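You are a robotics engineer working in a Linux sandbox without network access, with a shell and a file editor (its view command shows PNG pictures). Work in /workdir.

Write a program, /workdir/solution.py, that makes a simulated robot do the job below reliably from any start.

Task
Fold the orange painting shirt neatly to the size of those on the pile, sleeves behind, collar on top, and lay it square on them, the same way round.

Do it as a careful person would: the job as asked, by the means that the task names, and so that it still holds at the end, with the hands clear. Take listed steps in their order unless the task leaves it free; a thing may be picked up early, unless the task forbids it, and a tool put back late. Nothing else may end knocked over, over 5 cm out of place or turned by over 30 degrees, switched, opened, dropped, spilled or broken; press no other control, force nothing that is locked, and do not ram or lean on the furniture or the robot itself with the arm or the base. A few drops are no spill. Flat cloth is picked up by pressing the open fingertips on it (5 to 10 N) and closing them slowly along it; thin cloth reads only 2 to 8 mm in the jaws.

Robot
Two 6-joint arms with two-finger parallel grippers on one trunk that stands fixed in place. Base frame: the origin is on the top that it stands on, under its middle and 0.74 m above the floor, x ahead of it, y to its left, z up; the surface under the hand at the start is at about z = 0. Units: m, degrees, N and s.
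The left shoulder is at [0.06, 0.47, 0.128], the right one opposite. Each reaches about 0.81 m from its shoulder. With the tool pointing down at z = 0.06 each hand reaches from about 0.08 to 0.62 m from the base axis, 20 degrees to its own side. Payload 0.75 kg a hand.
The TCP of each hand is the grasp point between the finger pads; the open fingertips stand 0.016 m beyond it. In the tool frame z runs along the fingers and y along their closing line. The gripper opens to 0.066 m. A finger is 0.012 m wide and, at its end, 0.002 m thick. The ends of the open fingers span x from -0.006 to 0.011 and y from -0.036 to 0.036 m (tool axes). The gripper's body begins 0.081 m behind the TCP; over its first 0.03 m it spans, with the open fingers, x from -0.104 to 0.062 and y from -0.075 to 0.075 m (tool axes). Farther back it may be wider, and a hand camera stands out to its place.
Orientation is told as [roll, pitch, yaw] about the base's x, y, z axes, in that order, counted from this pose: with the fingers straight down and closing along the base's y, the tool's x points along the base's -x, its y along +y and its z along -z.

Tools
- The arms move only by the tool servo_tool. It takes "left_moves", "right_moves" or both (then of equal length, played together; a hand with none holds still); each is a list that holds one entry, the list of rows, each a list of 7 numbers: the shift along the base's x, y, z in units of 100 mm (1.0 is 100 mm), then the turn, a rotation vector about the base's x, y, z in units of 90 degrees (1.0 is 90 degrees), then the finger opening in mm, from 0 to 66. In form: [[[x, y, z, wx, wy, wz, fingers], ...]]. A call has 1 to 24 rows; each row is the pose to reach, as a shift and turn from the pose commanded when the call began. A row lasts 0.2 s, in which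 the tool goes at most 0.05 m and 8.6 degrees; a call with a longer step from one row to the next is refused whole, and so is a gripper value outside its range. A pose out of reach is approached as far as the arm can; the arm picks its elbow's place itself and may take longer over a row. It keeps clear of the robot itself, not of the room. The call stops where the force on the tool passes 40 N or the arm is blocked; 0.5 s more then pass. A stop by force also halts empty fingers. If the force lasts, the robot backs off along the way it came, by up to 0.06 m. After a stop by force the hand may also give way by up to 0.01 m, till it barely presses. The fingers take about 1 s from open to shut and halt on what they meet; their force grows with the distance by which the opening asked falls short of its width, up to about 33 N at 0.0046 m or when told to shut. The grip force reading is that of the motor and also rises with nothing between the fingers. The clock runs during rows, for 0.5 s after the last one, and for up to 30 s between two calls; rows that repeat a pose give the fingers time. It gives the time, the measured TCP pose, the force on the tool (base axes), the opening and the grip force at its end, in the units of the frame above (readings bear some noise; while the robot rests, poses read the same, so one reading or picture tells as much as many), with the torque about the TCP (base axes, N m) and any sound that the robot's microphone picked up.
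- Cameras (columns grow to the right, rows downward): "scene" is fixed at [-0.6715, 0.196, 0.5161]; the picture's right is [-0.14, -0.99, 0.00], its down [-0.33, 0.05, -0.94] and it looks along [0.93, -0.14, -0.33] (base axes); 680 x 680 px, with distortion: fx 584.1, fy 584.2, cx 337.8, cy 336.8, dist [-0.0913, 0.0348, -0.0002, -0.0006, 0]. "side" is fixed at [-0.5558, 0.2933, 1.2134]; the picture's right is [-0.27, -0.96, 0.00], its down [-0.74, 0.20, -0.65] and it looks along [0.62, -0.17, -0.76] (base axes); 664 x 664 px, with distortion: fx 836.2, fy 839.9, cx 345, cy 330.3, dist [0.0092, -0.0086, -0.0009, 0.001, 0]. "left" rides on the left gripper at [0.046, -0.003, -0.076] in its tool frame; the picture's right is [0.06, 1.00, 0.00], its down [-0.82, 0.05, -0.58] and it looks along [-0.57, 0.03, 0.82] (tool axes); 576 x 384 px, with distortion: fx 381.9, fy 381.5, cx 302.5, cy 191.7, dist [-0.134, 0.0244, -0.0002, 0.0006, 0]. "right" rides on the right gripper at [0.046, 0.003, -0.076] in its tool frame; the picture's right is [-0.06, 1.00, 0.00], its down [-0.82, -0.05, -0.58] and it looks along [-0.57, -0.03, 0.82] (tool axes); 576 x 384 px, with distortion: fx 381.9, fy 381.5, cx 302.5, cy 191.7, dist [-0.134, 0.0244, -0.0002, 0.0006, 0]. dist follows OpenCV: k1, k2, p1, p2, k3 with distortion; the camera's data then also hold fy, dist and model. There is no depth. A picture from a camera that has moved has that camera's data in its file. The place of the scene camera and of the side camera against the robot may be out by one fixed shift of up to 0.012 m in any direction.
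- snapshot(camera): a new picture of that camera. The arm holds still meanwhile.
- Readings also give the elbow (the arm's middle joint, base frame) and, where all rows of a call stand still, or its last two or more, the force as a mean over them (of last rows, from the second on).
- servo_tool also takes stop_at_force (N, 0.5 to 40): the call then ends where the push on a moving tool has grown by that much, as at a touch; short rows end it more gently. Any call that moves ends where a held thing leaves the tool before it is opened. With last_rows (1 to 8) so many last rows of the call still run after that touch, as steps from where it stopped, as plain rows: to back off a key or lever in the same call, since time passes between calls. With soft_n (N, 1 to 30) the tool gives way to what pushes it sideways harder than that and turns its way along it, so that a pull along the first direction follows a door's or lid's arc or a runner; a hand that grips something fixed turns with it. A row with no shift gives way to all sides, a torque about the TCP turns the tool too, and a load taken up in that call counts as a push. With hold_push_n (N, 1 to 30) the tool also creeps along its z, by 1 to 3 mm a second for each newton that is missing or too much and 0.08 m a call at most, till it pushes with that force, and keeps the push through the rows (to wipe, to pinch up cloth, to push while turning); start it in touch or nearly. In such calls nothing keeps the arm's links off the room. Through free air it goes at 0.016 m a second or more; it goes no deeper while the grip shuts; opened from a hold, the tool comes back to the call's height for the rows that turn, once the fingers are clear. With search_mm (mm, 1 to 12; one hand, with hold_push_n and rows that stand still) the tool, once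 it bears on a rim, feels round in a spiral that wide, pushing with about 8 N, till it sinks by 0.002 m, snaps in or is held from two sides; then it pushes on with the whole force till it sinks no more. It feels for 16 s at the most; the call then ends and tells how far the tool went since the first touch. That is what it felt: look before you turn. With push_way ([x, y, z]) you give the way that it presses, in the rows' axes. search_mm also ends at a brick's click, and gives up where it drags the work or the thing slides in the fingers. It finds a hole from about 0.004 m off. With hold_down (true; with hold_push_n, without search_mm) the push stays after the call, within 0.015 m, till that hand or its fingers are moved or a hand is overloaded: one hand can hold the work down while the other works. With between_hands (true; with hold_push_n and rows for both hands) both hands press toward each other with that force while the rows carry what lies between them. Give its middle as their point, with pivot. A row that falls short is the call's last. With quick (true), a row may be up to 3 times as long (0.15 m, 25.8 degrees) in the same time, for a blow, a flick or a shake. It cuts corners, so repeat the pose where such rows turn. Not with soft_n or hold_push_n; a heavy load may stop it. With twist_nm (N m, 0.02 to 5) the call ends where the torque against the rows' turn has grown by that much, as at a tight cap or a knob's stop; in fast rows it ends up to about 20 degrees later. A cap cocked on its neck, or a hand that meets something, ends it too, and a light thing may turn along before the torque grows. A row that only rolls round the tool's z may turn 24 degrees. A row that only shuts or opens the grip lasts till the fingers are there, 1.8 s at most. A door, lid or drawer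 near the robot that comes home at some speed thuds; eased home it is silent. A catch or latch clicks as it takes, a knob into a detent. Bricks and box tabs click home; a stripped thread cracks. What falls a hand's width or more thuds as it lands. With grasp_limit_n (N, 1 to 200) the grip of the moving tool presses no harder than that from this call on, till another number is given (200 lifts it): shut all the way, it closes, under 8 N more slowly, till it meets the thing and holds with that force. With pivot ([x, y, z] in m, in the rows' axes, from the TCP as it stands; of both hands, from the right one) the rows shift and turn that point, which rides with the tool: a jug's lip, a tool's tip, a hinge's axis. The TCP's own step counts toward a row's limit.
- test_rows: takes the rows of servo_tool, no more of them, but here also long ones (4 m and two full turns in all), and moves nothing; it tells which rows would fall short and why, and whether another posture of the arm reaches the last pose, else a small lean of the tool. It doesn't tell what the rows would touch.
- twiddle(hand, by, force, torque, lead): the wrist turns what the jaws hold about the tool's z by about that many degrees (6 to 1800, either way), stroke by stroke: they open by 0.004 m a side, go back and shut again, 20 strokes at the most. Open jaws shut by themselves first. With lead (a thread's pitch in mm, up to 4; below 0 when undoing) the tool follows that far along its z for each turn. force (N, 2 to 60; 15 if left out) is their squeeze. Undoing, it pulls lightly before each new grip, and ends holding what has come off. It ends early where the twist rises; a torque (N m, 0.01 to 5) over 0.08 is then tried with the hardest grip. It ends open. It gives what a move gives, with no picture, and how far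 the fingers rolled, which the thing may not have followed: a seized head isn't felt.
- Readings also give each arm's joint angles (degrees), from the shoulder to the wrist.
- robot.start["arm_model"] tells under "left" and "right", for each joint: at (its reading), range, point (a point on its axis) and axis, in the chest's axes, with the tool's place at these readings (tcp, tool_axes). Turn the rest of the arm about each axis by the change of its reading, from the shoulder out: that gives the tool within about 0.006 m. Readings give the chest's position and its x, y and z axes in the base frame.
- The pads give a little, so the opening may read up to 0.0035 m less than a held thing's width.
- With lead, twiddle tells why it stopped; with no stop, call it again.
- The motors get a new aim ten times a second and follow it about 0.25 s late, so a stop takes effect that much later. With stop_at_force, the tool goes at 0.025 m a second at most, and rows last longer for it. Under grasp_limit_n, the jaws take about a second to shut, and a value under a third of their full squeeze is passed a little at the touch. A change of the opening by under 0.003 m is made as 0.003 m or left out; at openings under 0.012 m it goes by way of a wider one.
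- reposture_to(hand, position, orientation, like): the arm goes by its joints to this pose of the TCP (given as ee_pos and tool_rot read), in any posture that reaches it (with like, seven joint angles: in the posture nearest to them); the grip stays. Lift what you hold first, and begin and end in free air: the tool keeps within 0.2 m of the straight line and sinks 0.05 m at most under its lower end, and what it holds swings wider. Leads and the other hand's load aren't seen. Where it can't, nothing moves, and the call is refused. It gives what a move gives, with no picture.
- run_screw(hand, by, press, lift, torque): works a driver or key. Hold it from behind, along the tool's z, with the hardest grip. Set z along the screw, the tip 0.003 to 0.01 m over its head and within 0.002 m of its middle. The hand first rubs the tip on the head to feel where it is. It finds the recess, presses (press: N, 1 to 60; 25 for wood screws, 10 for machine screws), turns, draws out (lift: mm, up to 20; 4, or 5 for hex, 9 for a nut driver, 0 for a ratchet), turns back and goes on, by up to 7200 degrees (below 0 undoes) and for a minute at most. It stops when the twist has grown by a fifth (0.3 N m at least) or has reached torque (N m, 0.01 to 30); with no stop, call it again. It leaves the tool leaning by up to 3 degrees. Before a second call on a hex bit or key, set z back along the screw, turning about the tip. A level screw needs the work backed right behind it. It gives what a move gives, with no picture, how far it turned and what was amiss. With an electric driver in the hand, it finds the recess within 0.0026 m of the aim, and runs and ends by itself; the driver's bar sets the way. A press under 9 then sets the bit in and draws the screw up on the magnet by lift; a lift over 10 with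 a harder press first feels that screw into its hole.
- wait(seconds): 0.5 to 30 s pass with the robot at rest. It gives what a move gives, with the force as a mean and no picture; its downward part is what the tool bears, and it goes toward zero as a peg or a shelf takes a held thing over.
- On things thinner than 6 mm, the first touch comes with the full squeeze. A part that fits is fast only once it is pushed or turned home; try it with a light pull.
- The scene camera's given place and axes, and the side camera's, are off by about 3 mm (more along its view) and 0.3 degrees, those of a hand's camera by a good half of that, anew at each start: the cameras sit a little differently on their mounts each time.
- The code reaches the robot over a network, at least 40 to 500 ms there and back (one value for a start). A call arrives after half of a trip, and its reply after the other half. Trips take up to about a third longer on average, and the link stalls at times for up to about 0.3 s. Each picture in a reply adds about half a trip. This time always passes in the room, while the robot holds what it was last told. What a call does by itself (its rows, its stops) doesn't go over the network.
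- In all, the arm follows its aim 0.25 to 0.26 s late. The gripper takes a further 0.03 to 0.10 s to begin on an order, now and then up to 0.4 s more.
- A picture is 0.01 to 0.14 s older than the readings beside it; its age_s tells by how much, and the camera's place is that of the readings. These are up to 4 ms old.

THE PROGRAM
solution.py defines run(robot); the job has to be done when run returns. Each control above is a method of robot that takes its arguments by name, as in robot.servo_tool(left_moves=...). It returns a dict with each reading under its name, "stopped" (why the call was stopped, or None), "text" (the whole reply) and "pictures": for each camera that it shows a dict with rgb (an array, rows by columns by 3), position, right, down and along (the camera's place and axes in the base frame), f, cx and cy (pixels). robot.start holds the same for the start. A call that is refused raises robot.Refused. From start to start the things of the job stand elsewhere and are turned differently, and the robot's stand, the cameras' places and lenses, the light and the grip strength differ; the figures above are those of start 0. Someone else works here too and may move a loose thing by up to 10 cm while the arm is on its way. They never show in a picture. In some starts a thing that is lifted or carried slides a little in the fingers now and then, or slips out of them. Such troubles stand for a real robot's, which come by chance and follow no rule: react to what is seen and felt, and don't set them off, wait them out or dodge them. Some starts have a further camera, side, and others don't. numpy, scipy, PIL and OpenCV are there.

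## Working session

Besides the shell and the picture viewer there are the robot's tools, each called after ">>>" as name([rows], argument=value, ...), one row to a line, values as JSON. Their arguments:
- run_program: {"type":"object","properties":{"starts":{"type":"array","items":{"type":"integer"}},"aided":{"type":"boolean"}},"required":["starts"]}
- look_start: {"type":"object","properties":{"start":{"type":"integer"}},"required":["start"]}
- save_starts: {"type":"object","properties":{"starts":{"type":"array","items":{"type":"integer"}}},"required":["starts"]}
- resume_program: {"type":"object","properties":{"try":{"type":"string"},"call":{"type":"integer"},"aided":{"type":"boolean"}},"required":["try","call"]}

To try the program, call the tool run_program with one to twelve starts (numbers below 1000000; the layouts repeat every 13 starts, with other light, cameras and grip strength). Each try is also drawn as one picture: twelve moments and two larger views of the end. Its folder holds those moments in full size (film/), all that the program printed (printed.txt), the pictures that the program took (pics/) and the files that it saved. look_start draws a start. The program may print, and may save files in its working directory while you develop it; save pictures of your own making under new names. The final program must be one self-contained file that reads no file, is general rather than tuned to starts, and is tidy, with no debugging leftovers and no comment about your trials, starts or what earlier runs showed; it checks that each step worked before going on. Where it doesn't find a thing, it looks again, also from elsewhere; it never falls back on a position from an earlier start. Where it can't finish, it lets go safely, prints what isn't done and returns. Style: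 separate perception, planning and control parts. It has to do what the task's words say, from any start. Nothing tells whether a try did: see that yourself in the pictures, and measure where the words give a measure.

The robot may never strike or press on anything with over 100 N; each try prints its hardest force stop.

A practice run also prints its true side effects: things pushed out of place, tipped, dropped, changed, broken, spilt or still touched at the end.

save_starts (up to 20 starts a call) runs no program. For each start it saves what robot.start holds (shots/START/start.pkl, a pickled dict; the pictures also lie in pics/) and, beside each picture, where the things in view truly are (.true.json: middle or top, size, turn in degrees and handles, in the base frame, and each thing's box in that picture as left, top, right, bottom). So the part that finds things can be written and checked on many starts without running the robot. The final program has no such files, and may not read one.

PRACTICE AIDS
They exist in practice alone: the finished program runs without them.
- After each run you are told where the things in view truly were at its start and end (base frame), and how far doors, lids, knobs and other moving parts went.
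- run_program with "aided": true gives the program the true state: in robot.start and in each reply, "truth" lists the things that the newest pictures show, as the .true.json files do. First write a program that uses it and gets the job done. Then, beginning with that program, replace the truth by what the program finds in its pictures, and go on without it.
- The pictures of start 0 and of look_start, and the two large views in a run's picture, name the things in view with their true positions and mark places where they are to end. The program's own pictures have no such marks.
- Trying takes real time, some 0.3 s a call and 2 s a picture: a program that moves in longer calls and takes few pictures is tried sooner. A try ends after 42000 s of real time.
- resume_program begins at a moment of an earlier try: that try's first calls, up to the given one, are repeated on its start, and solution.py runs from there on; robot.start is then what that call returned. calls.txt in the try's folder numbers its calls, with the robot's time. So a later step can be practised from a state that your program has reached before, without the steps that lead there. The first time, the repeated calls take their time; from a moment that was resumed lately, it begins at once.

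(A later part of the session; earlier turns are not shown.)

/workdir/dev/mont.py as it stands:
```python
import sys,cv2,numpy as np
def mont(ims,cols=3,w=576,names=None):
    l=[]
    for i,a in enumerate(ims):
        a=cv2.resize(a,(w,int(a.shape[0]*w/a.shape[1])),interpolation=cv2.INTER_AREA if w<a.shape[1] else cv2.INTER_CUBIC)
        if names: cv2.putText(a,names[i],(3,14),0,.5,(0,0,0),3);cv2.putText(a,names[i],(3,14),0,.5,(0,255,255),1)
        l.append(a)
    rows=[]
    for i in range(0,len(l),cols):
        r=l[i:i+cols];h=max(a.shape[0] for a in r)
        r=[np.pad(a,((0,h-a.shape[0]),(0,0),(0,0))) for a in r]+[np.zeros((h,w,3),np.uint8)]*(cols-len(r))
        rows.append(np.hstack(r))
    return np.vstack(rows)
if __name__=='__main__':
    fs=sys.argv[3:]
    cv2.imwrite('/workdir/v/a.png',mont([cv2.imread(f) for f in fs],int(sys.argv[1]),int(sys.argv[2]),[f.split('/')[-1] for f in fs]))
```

```bash
cd /workdir/dev && cat sum.sh seq.py pick.py pin.py ld.py ed.py fakeall.sh; cat fake.py | head -150
```

```text
#!/bin/bash
for d in /workdir/runs/$(printf %03d $1)_start*; do echo ${d##*start}: $(grep -h "^VAR\|^MOVE\|noplan\|LETGO\|TRANSFER\|held False" $d/log.txt | awk '{print $1=="MOVE"? substr($2,1,4) : ($1=="noplan"? "!" substr($2,1,4) : ($1=="VAR"? $2"="$3$4 : ($1=="held"? "MISS" : "["substr($0,index($0,":")+1,70)"]")))}' | tr '\n' ' ' | cut -c1-${2:-420}); done
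import sys,glob,cv2,numpy as np
sys.path.insert(0,'/workdir/dev')
from mont import mont
run=int(sys.argv[1]); cols=int(sys.argv[2]); w=int(sys.argv[3]); out=[]
for k in sys.argv[4:]:
    fs=sorted(glob.glob(f'/workdir/runs/{run:03d}_start{k}/m*.jpg'))
    if fs: out.append(mont([cv2.imread(f) for f in fs],cols,w,[k+':'+f.split('/')[-1][1:-4] for f in fs]))
cv2.imwrite('/workdir/v/a.png',np.vstack(out))
import sys,glob,cv2,re,numpy as np
sys.path.insert(0,'/workdir/dev')
from mont import mont
run=int(sys.argv[1]); cols=int(sys.argv[2]); w=int(sys.argv[3]); pat=sys.argv[4]
fs=[f for k in sys.argv[5:] or ['*'] for f in sorted(glob.glob(f'/workdir/runs/{run:03d}_start{k}/m*.jpg')) if re.search(pat,f.split('/')[-1])]
cv2.imwrite('/workdir/v/a.png',mont([cv2.imread(f) for f in fs],cols,w,[f.split('start')[1].replace('/m',':')[:-4] for f in fs])); print(len(fs))
import sys,glob,re
run=int(sys.argv[1])
for k in sys.argv[2:] or ['*']:
  for f in sorted(glob.glob(f'/workdir/runs/{run:03d}_start{k}/log.txt')):
    out=[]
    for l in open(f):
        if l.startswith('MOVE'): out.append(' | '+l.split()[1][:3])
        m=re.match(r'#(\d+) .*PINCH (\w) \[(.*?)\].* w (\S+) (\S+)',l)
        if m: out.append(f' {m[2]}{m[4]}')
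    print(f.split('start')[1][:-8],''.join(out))
import sys,glob,pickle,os
sys.path.insert(0,'/workdir/dev')
from lib import *
from mont import mont
def ldv(f):
    d=pickle.load(open(f,'rb')); v=View.__new__(View); v.__dict__.update(d); v.rgb=cv2.imdecode(d['rgb'],1); return v
def vw(run,k,n): return ldv(glob.glob(f'/workdir/runs/{run:03d}_start{k}/d/v{n:03d}_*.pkl')[0])
def patch(v,c,ang,w,h,z=.004,s=.001):
    """picture up = heading ang"""
    i,j=np.indices((int(h/s),int(w/s))); u=heading(ang)
    P=np.asarray(c)[:2]+((h/2-i*s)[...,None])*u+((w/2-j*s)[...,None])*across(u)
    return v.sample(at_height(P,z))[...,::-1].copy()
def grid(a,step=50):
    a=a.copy(); a[::step,::3]=(0,255,255); a[::3,::step]=(0,255,255); return a
def sight_of(run,k,n):
    nos,h,b=pickle.load(open(f'/workdir/runs/{run:03d}_start{k}/d/look{n:03d}.pkl','rb'))
    s=Sight(unpack_bench(b),h)
    for i in nos: s.add(vw(run,k,i))
    return s
def looks(run):
    import re
    return sorted((int(re.search(r'start(\d+)',f).group(1)),int(re.search(r'look(\d+)',f).group(1))) for f in glob.glob(f'/workdir/runs/{run:03d}_start*/d/look*.pkl'))
def cached(run):
    """(k,n,sight,truth) for all looks"""
    import zlib
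    out=[]; os.makedirs('/tmp/c',exist_ok=True)
    for k,n in looks(run):
        f=f'/tmp/c/{run}_{k}_{n}.z'
        if not os.path.exists(f):
            s=sight_of(run,k,n); t=next((t for t in s.views[-1].truth or [] if 'painting' in t['name']),None)
            open(f,'wb').write(zlib.compress(pickle.dumps((s.rgb,s.quality.astype(np.float16),s.height,pack_bench(s.bench),t)),1))
        rgb,q,h,b,t=pickle.loads(zlib.decompress(open(f,'rb').read()))
        s=Sight(unpack_bench(b),h); s.rgb=rgb; s.quality=q.astype(float); s.trace_cloth()
        yield k,n,s,t
def sub(f,a,b):
    f='/workdir/'+f; s=open(f).read(); assert s.count(a)==1,(f,a,s.count(a)); open(f,'w').write(s.replace(a,b))
def between(f,a,b,new):
    f='/workdir/'+f; s=open(f).read(); i=s.index(a); j=s.index(b,i+1) if b else len(s); open(f,'w').write(s[:i]+new+s[j:])
#!/bin/bash
export OMP_NUM_THREADS=1 OPENBLAS_NUM_THREADS=1
cd /workdir; echo ${@:-0 1 2 3 4 5 6 7 8 9 10 11 12} | xargs -n1 -P2 python3 dev/fake.py 2>&1 | tail -40 | tr '\n' ';' | sed 's/; /\n /g'; echo
"""kinematic stand-in for the robot with painted pictures and scripted cloth, to catch crashes before a run"""
import sys,os,pickle,json,numpy as np,shutil,cv2,glob,time
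from scipy.spatial.transform import Rotation as Ro
k=int(sys.argv[1]); st=pickle.load(open(f'/workdir/shots/{k}/start.pkl','rb')); T=[t for f in glob.glob(f'/workdir/shots/{k}/pics/*.true.json')+glob.glob(f'/workdir/shots/{k+13}/pics/*.true.json') for t in json.load(open(f))['things']]
d=f'/tmp/runs/fake_start{k}'; shutil.rmtree(d,ignore_errors=True); os.makedirs(d); os.chdir(d)
sys.path.insert(0,'/workdir'); import solution as S
from solution import Frame,box,heading,norm,at_height
p=max([t for t in T if 'folded' in t['name']],key=lambda t:t['centre'][2]); a=np.radians(p['yaw']+90); PILE=Frame(np.array(p['centre'][:2])-.0645*heading(a),a)
heap=np.array([t for t in T if 'painting' in t['name']][0]['centre'][:2]); side=-np.sign(p['centre'][1])
front={1:.6,7:.59,2:.455,5:.4,6:.47,11:.46,12:.4}.get(k%13,.645)
def fill(im,P,c): cv2.fillPoly(im,[np.int32((S.to_cells(P)[:,::-1]*2+.5)*8)],c,cv2.LINE_AA,3)
OR=(190,95,55,255)
def flower(im,f,cut=-.056):
    fill(im,f.to_table(box([cut,-.06],[.056,.06])),(225,220,205,255)); t=np.arange(16)*np.pi/8
    fill(im,f.to_table(heading(t)*np.tile([.047,.027],8)[:,None]),(80,85,158,255)); fill(im,f.to_table(heading(t)*.011),(230,170,40,255))
base=np.full((980,1320,4),(195,195,185,255),np.uint8)
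fill(base,box([front,-1],[1,1]),(150,143,140,255) if side>0 else (60,58,55,255)); fill(base,box([-1,-1],[front-.7,1]),(150,143,140,255) if side<0 else (60,58,55,255))
top=np.zeros_like(base); fill(top,PILE.to_table(box([-.04,-.089],[.173,.089])),OR); flower(top,PILE,-.04)
class W: last=None; im=None; frame=None; folds=[]; n=0; h=.036
def world():
    m=getattr(S.Dev,'last',None)
    if W.im is not None and m is W.last: return W.im
    W.last=m; W.im=im=base.copy()
    def paint(lie): im[cv2.resize((lie.depth(S.MAP_XY)>0).astype(np.uint8),None,fx=2,fy=2)>0]=OR
    if m is None: t=np.arange(9)*.7; fill(im,heap+heading(t+k)*np.array([.13,.09,.1,.08,.11,.09,.1,.11,.08])[:,None],OR)
    elif m.name=='drawing_out':
        o=m.outcome; f=Frame((o[1]+o[2])/2,S.bearing(o[1]-o[0])); fill(im,f.to_table([[.01,0],[-.15,.07],[-.38,.06],[-.46,0],[-.36,-.07],[-.15,-.07]]),OR)
    elif m.name=='stretching':
        A,B=m.waypoints[-1][:,:2]; n=S.unit((A+B)/2-m.outcome.mean(0)); sg=np.sign(S.across(A-B)@n)
        n=sg*S.unit(S.across(A-B)); h,c=S.HEM_CORNER*[1,-sg],S.CUFF_TOP*[1,sg]; ang=S.bearing(A-B)-S.bearing(c-h); paint(S.Lie(Frame(Frame(B,ang).to_table(-h),ang),[Frame(A+.006*n,S.bearing(n))]))
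    elif m.name=='spreading':
        o=m.outcome; W.frame=Frame((o[0]+o[-1])/2,S.bearing(o[8]-(o[0]+o[-1])/2)); W.folds=[]; paint(S.Lie(W.frame)); W.n+=1
        if W.n==1: flower(im,Frame(W.frame.to_table([.267,0]),W.frame.angle))
    elif m.name=='side_fold':
        sg=np.sign(W.frame.to_local(m.waypoints[0][0,:2])[1]); W.folds.append(S.side_fold(S.Lie(W.frame),sg,.19)); paint(S.Lie(W.frame,W.folds))
    elif m.name=='towing':
        sh=(m.waypoints[-1]-m.waypoints[0])[0,:2]; im[cv2.resize((S.Lie(W.frame,W.folds).depth(S.MAP_XY-sh)>0).astype(np.uint8),None,fx=2,fy=2)>0]=OR
    elif m.name[:4] in('half','refo'):
        if m.name[0]=='h': o=m.outcome; W.f=Frame((o[1]+o[2])/2,S.bearing(o[0]-o[1]))
        d=.056 if m.name[0]=='r' else .04; f=Frame(W.f.to_table([.056,0]),W.f.angle); fill(im,f.to_table([[-d,-.094],[.14,-.094],[.17,-.052],[.157,0],[.17,.052],[.14,.094],[-d,.094]]),OR); flower(im,f,-d)
    else: W.h=.07
    return im
RAYS={}
def render(p):
    key=p['rgb'].shape
    if key not in RAYS:
        px=np.stack(np.meshgrid(np.arange(key[1]),np.arange(key[0])),-1).reshape(-1,1,2).astype(np.float32)
        u=cv2.undistortPoints(px,np.array([[p['f'],0,p['cx']],[0,p['fy'],p['cy']],[0,0,1]]),np.array(p['dist'],float)); RAYS[key]=at_height(u.reshape(*key[:2],2),1)
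    r=RAYS[key]@np.array([p['right'],p['down'],p['along']]); c=np.array(p['position']); w=world()
    def at(im,z): return cv2.remap(im,np.float32(S.to_cells(c+r*((z-c[2])/np.minimum(r[...,2:],-1e-3)))[...,::-1]*2+.5),None,cv2.INTER_LINEAR,borderMode=cv2.BORDER_REPLICATE)
    a,b=at(w,.002),at(top,W.h); return np.where(b[...,3:]>250,b[...,:3],a[...,:3])
class R:
    start=st; Refused=ValueError; t=0
    P={h:np.array(st[h+'_ee_pos']) for h in S.HANDS}; A={h:Ro.from_euler('xyz',st[h+'_tool_rot'],degrees=True).as_matrix()@S.TOOL_DOWN for h in S.HANDS}
    P0=dict(P);A0=dict(A);last={k:v for k,v in st.items() if k!='pictures'}; rng=np.random.default_rng(k)
    def servo_tool(s,**k):
        o=dict(s.last); o['stopped']=None; cut=None
        shut=[h for h in S.HANDS if h+'_moves' in k and k[h+'_moves'][0][0][6]==0 and o[h+'_grip_width']>0]
        if shut and s.rng.random()<float(os.environ.get('SLIP',0)): cut=1+s.rng.integers(sum(r[6]==0 for r in k[shut[0]+'_moves'][0]))
        for h in S.HANDS:
            if h+'_moves' in k:
                r=np.array(k[h+'_moves'][0]);n=len(r);assert n<=24 and np.isfinite(r).all() and 0<=r[:,6].min() and r[:,6].max()<=66
                z=np.vstack([np.zeros(7),r]); f=3 if k.get('quick') else 1; Q=Ro.from_rotvec(z[:,3:6]*np.pi/2)
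                assert norm(np.diff(z[:,:3],axis=0)).max()<=.5*f and (Q[1:]*Q[:-1].inv()).magnitude().max()<np.radians(8.6*f)
                r=r[:cut]; s.P[h]=s.P[h]+r[-1,:3]/10; s.A[h]=Ro.from_rotvec(r[-1,3:6]*np.pi/2).as_matrix()@s.A[h]
                q=S.joints_for(h,s.P[h],s.A[h])[0]
                o[h+'_ee_pos']=s.P[h];o[h+'_tool_rot']=Ro.from_matrix(s.A[h]@S.TOOL_DOWN).as_euler('xyz',degrees=True);o[h+'_grip_width']=max(r[-1,6]/1e3,.003)
        if cut: o['stopped']='slip'; o[shut[s.rng.integers(len(shut))]+'_grip_width']=0.
        s.t+=n*.2+.8;o['clock']=s.t;s.last=o;return o
    def reposture_to(s,**k): return s.last
    def snapshot(s,camera):
        p=dict(st['pictures'][camera]);s.t+=.2
        if camera in s.P:
            M=s.A[camera]@s.A0[camera].T;p['position']=s.P[camera]+M@(p['position']-s.P0[camera])
            for a in('right','down','along'):p[a]=M@p[a]
            p['rgb']=render(p)
        return {'pictures':{camera:p}}
S.LIMIT=int(os.environ.get('LIMIT',70))
S.sag=lambda hand,q: 0*q
t=time.time(); S.run(R()); print(k,'ok',round(time.time()-t))
```

```bash
cd /workdir/dev && ./sum.sh 20 600; ./py pin.py 20; ./py seq.py 20 8 250 43 44
```

```text
39: draw draw stre draw draw stre draw draw stre draw stre spre spre spre side side towi !half half carr
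40: draw draw stre [ the cloth slipped out of the fingers] draw draw stre draw stre spre spre [ a move was cut short (stopped in row 4 (left hand): the held thing le] draw stre spre spre spre spre spre spre spre
41: draw draw stre spre spre side side towi half MISS !half half MISS !half half [ a move was cut short (stopped in row 4 (right hand): the held thing l] draw draw stre draw draw stre draw draw stre
42: draw draw stre spre spre side side towi !half half MISS !half half MISS !half half carr !carr [ the left hand cannot follow the path] clea draw draw stre spre spre side side
43: draw draw stre spre spre spre spre spre spre spre spre spre spre spre spre spre
44: [ a move was cut short (it fell short)] draw draw spre draw stre draw stre spre spre spre spre spre spre spre spre
45: draw draw stre spre spre spre side [ a side did not stay folded in] spre side side towi !half half carr carr [ the shirt is not folded like the others] draw draw stre draw
46: draw draw stre spre spre spre spre spre spre spre side side towi half [ the shirt is not folded like the others] draw draw stre draw
48: draw draw stre spre side side !towi towi !half half refo MISS [ the shirt is not folded like the others] draw draw stre draw draw stre draw stre draw draw stre draw
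49: draw draw stre spre spre side side towi half MISS half refo [ the shirt is not folded like the others] draw draw draw stre spre spre spre
50: draw draw stre spre spre spre side side towi half carr carr [ the shirt is not folded like the others] draw draw spre draw stre
51: draw draw stre spre spre [ a move was cut short (it fell short)] spre [ a move was cut short (it fell short)] spre [ a move was cut short (it fell short)] spre [ a move was cut short (it fell short)] spre [ a move was cut short (it fell short)] spre [ a move was cut short (it fell short)] spre [ a move was cut short (it fell short)] spre [ a move was cut short (it fell short)] spre [ a move was cut short (it fell short)] spre [ a move was cut short (it fell short)] spre [ a move was cut short (it fell short)] spre [ a move was cut short (it fell short)] spre [ a move was cut short (it fell sho
39  | dra l2.7 | dra l4.6 | str l6.0 r3.3 | dra l3.8 | dra l3.9 | str l4.6 r4.3 | dra l3.3 | dra l2.9 | str l4.3 r3.0 | dra l2.6 | str l3.5 r5.4 | spr l2.8 r4.1 | spr l4.8 r3.2 | spr l2.7 r3.6 | sid l3.2 r3.8 | sid l4.9 r4.4 | tow r4.7 l2.1 | hal r1.8 l1.5 | car l7.2 r6.8
40  | dra l4.6 | dra l3.4 | str l1.0 r2.2 | dra l2.6 | dra l4.8 | str l2.9 r1.4 | dra l2.4 | str l2.9 r2.9 | spr l2.4 r2.9 | spr l2.9 r4.6 | dra l3.1 | str l2.9 r4.3 | spr l3.1 r1.9 | spr l2.9 r3.8 | spr l2.2 r4.3 | spr l2.2 r3.6 | spr l3.8 r2.4 | spr l3.1 r4.3 | spr l2.4 r4.6
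41  | dra r7.1 | dra r3.4 | str r3.8 l3.2 | spr r2.9 l2.5 | spr r2.5 l3.8 | sid r4.4 l4.2 | sid r3.4 l4.2 | tow r6.1 l3.4 | hal r0.0 l0.0 | hal r4.2 l0.0 | hal r4.4 l2.1 | dra r6.3 | dra r6.3 | str r3.8 l3.4 | dra r5.7 | dra r5.3 | str r4.2 l2.7 | dra r2.1 | dra r7.8 | str r2.3 l2.1
42  | dra l4.4 | dra l2.6 | str l2.2 r3.0 | spr l3.7 r3.3 | spr l4.8 r2.2 | sid l2.6 r3.7 | sid l5.6 r4.8 | tow r3.7 l3.0 | hal r2.2 l0.0 | hal r0.0 l0.0 | hal r2.2 l1.9 | car l8.9 r7.4 | cle r3.3 | dra l7.0 | dra l8.1 | str l5.2 r3.3 | spr l4.4 r3.3 | spr l2.6 r4.8 | sid l4.1 r3.3 | sid l3.7 r4.4
43  | dra l4.3 | dra l4.3 | str l4.7 r5.3 | spr l2.8 r3.1 | spr l3.1 r4.0 | spr l3.1 r4.7 | spr l4.3 r2.2 | spr l4.3 r3.4 | spr l2.5 r1.9 | spr l2.5 r2.5 | spr l2.5 r4.7 | spr l3.7 r2.8 | spr l2.8 r3.1 | spr l4.3 r4.7 | spr l5.0 r3.7 | spr l3.7 r2.2
44  | dra r3.7 | dra r3.4 | spr r3.1 l3.1 | dra r4.1 | str r3.7 l3.1 | dra r2.0 | str r5.1 l3.7 | spr r4.4 l3.1 | spr r2.0 l3.1 | spr r3.1 l4.4 | spr r2.7 l4.8 | spr r4.1 l4.8 | spr r2.7 l4.1 | spr r2.7 l4.1 | spr r3.1 l5.4
45  | dra r3.6 | dra r4.9 | str r3.5 l2.9 | spr r3.4 l4.2 | spr r2.5 l2.9 | spr r2.5 l4.6 | sid r2.9 l4.6 | spr r2.7 l3.2 | sid r3.9 l2.7 | sid r4.9 l4.7 | tow r3.2 l4.7 | hal r2.2 l3.5 | car r8.5 l7.5 | car r3.2 l5.5 | dra r6.0 | dra r4.2 | str r3.4 l3.6 | dra r4.4
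46  | dra l3.0 | dra l4.3 | str l3.6 r2.6 | spr l3.0 r2.6 | spr l3.0 r3.0 | spr l2.3 r3.0 | spr l4.0 r4.3 | spr l2.3 r4.0 | spr l2.6 r3.3 | spr l5.0 r3.6 | sid l2.3 r3.0 | sid l3.6 r4.0 | tow r3.3 l3.0 | hal r2.0 l2.6 | dra l3.3 | dra l6.3 | str l4.6 r5.0 | dra l2.0
48  | dra l3.0 | dra l4.2 | str l1.3 r2.2 | spr l4.8 r2.7 | sid l2.2 r2.6 | sid l3.4 r2.6 | tow r2.6 l2.2 | hal r1.9 l2.1 | ref r0.0 l3.4 | dra l5.8 | dra l7.4 | str l2.6 r2.6 | dra l4.2 | dra l5.8 | str l4.3 r4.5 | dra l2.6 | str l2.7 r5.1 | dra l4.2 | dra l3.4 | str l3.8 r2.9 | dra l4.5
49  | dra l2.4 | dra l1.8 | str l3.6 r2.4 | spr l2.7 r5.1 | spr l2.4 r3.3 | sid l3.0 r5.1 | sid l3.9 r3.9 | tow r3.0 l3.9 | hal r2.7 l0.0 | hal r5.1 l2.4 | ref l3.0 r3.6 | dra l3.3 | dra l6.9 | dra l3.3 | str l4.5 r4.5 | spr l3.9 r3.6 | spr l2.7 r3.0 | spr l5.1 r3.0
50  | dra r4.3 | dra r2.5 | str r3.2 l2.2 | spr r4.3 l3.4 | spr r2.2 l4.5 | spr r2.2 l4.5 | sid r2.9 l2.4 | sid r3.9 l4.3 | tow r5.0 l4.5 | hal r3.7 l1.6 | car r4.6 l7.8 | car r4.3 l9.2 | dra r4.0 | dra r3.2 | spr r4.2 l4.5 | dra r2.2 | str r5.0 l3.4
51  | dra r3.4 | dra r3.2 | str r5.0 l2.9 | spr r3.2 l2.7 | spr | spr | spr | spr | spr | spr | spr | spr | spr | spr | spr | spr | spr | spr | spr
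```

View /workdir/v/a.png

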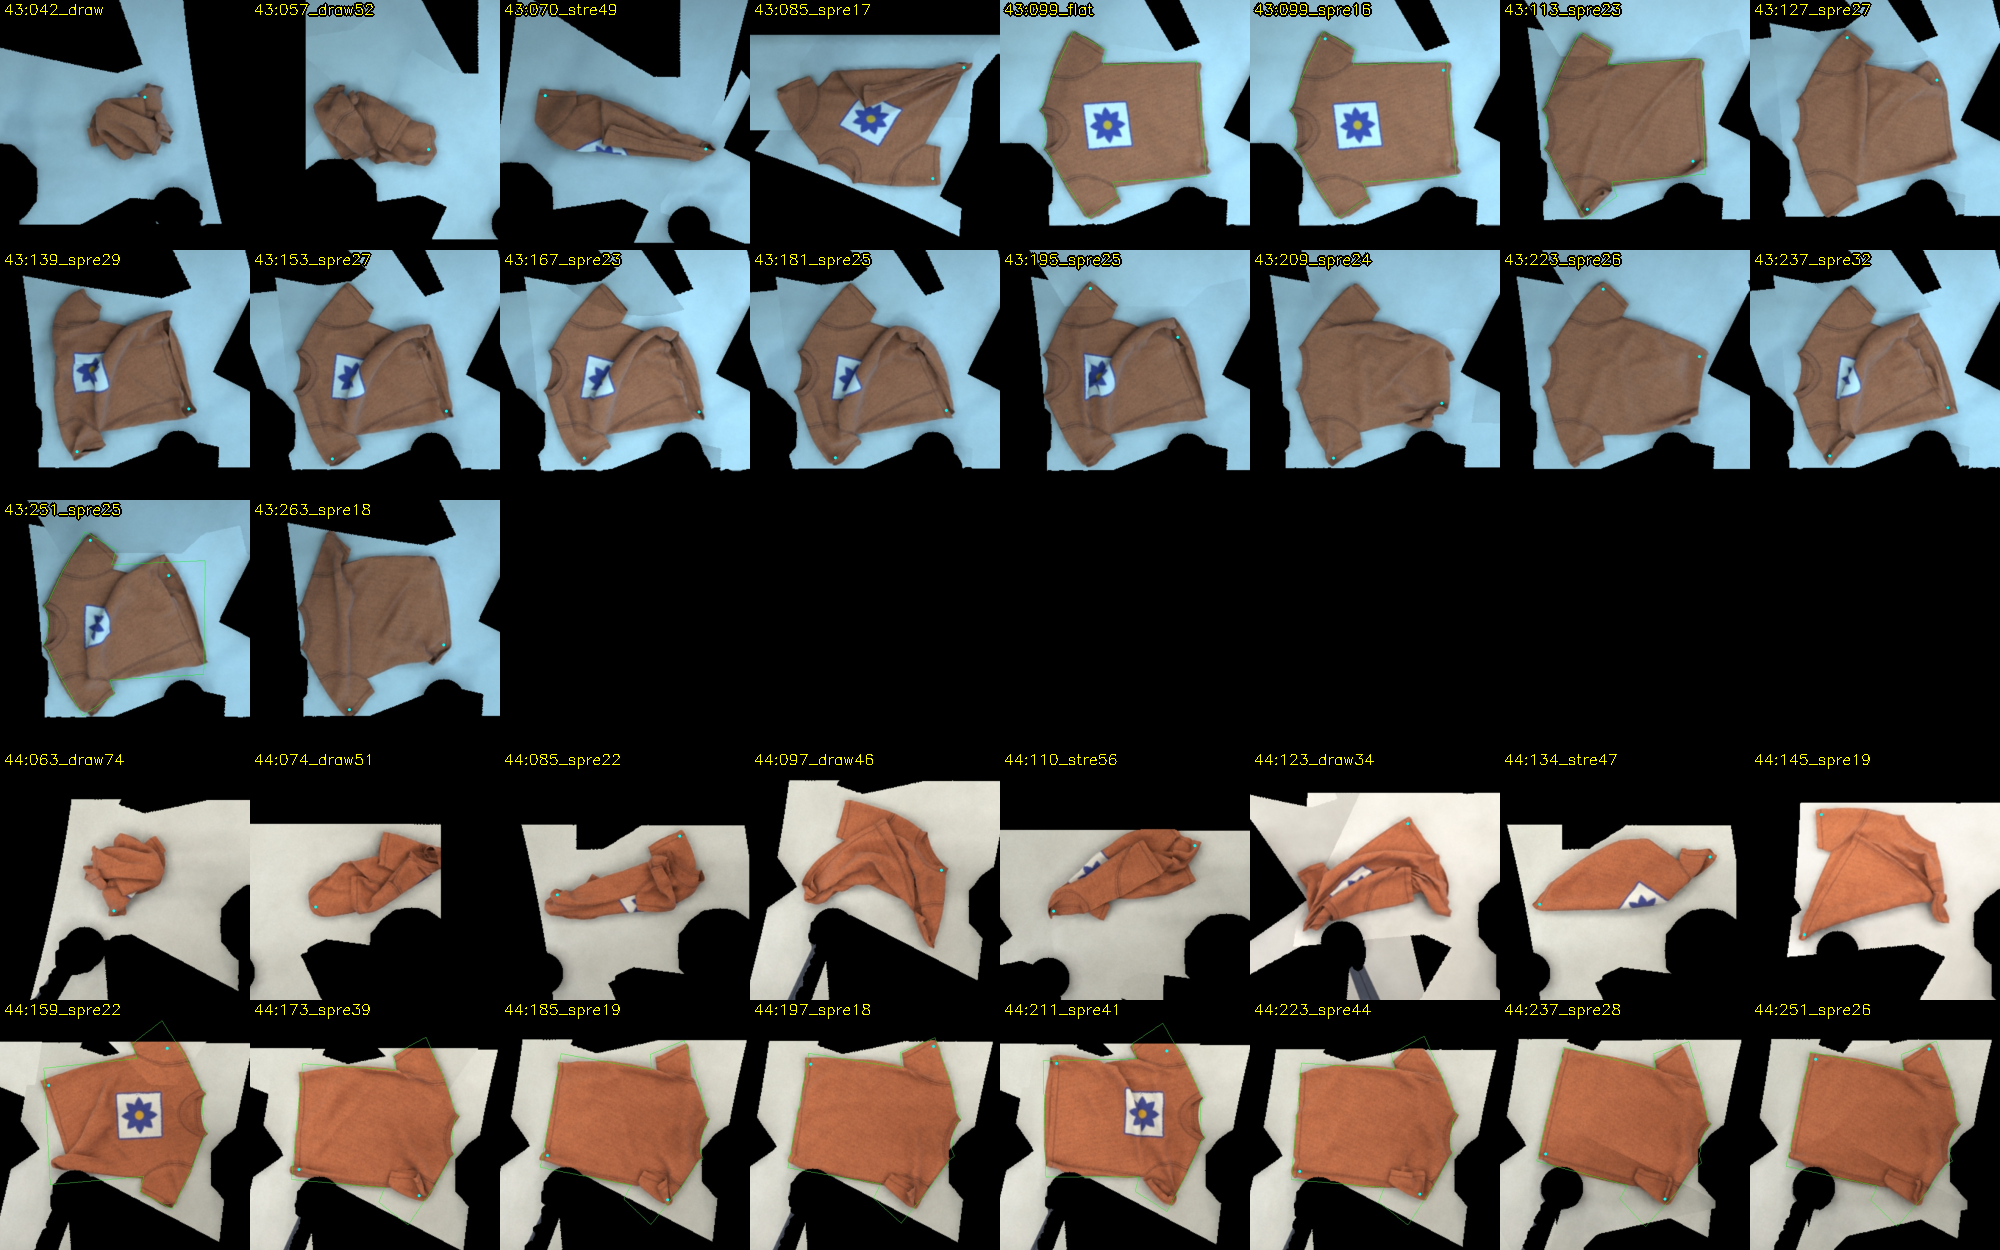

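```bash
cd /workdir/dev && ./py seq.py 20 10 200 40 46 45 48
```

```text
(no output)
```

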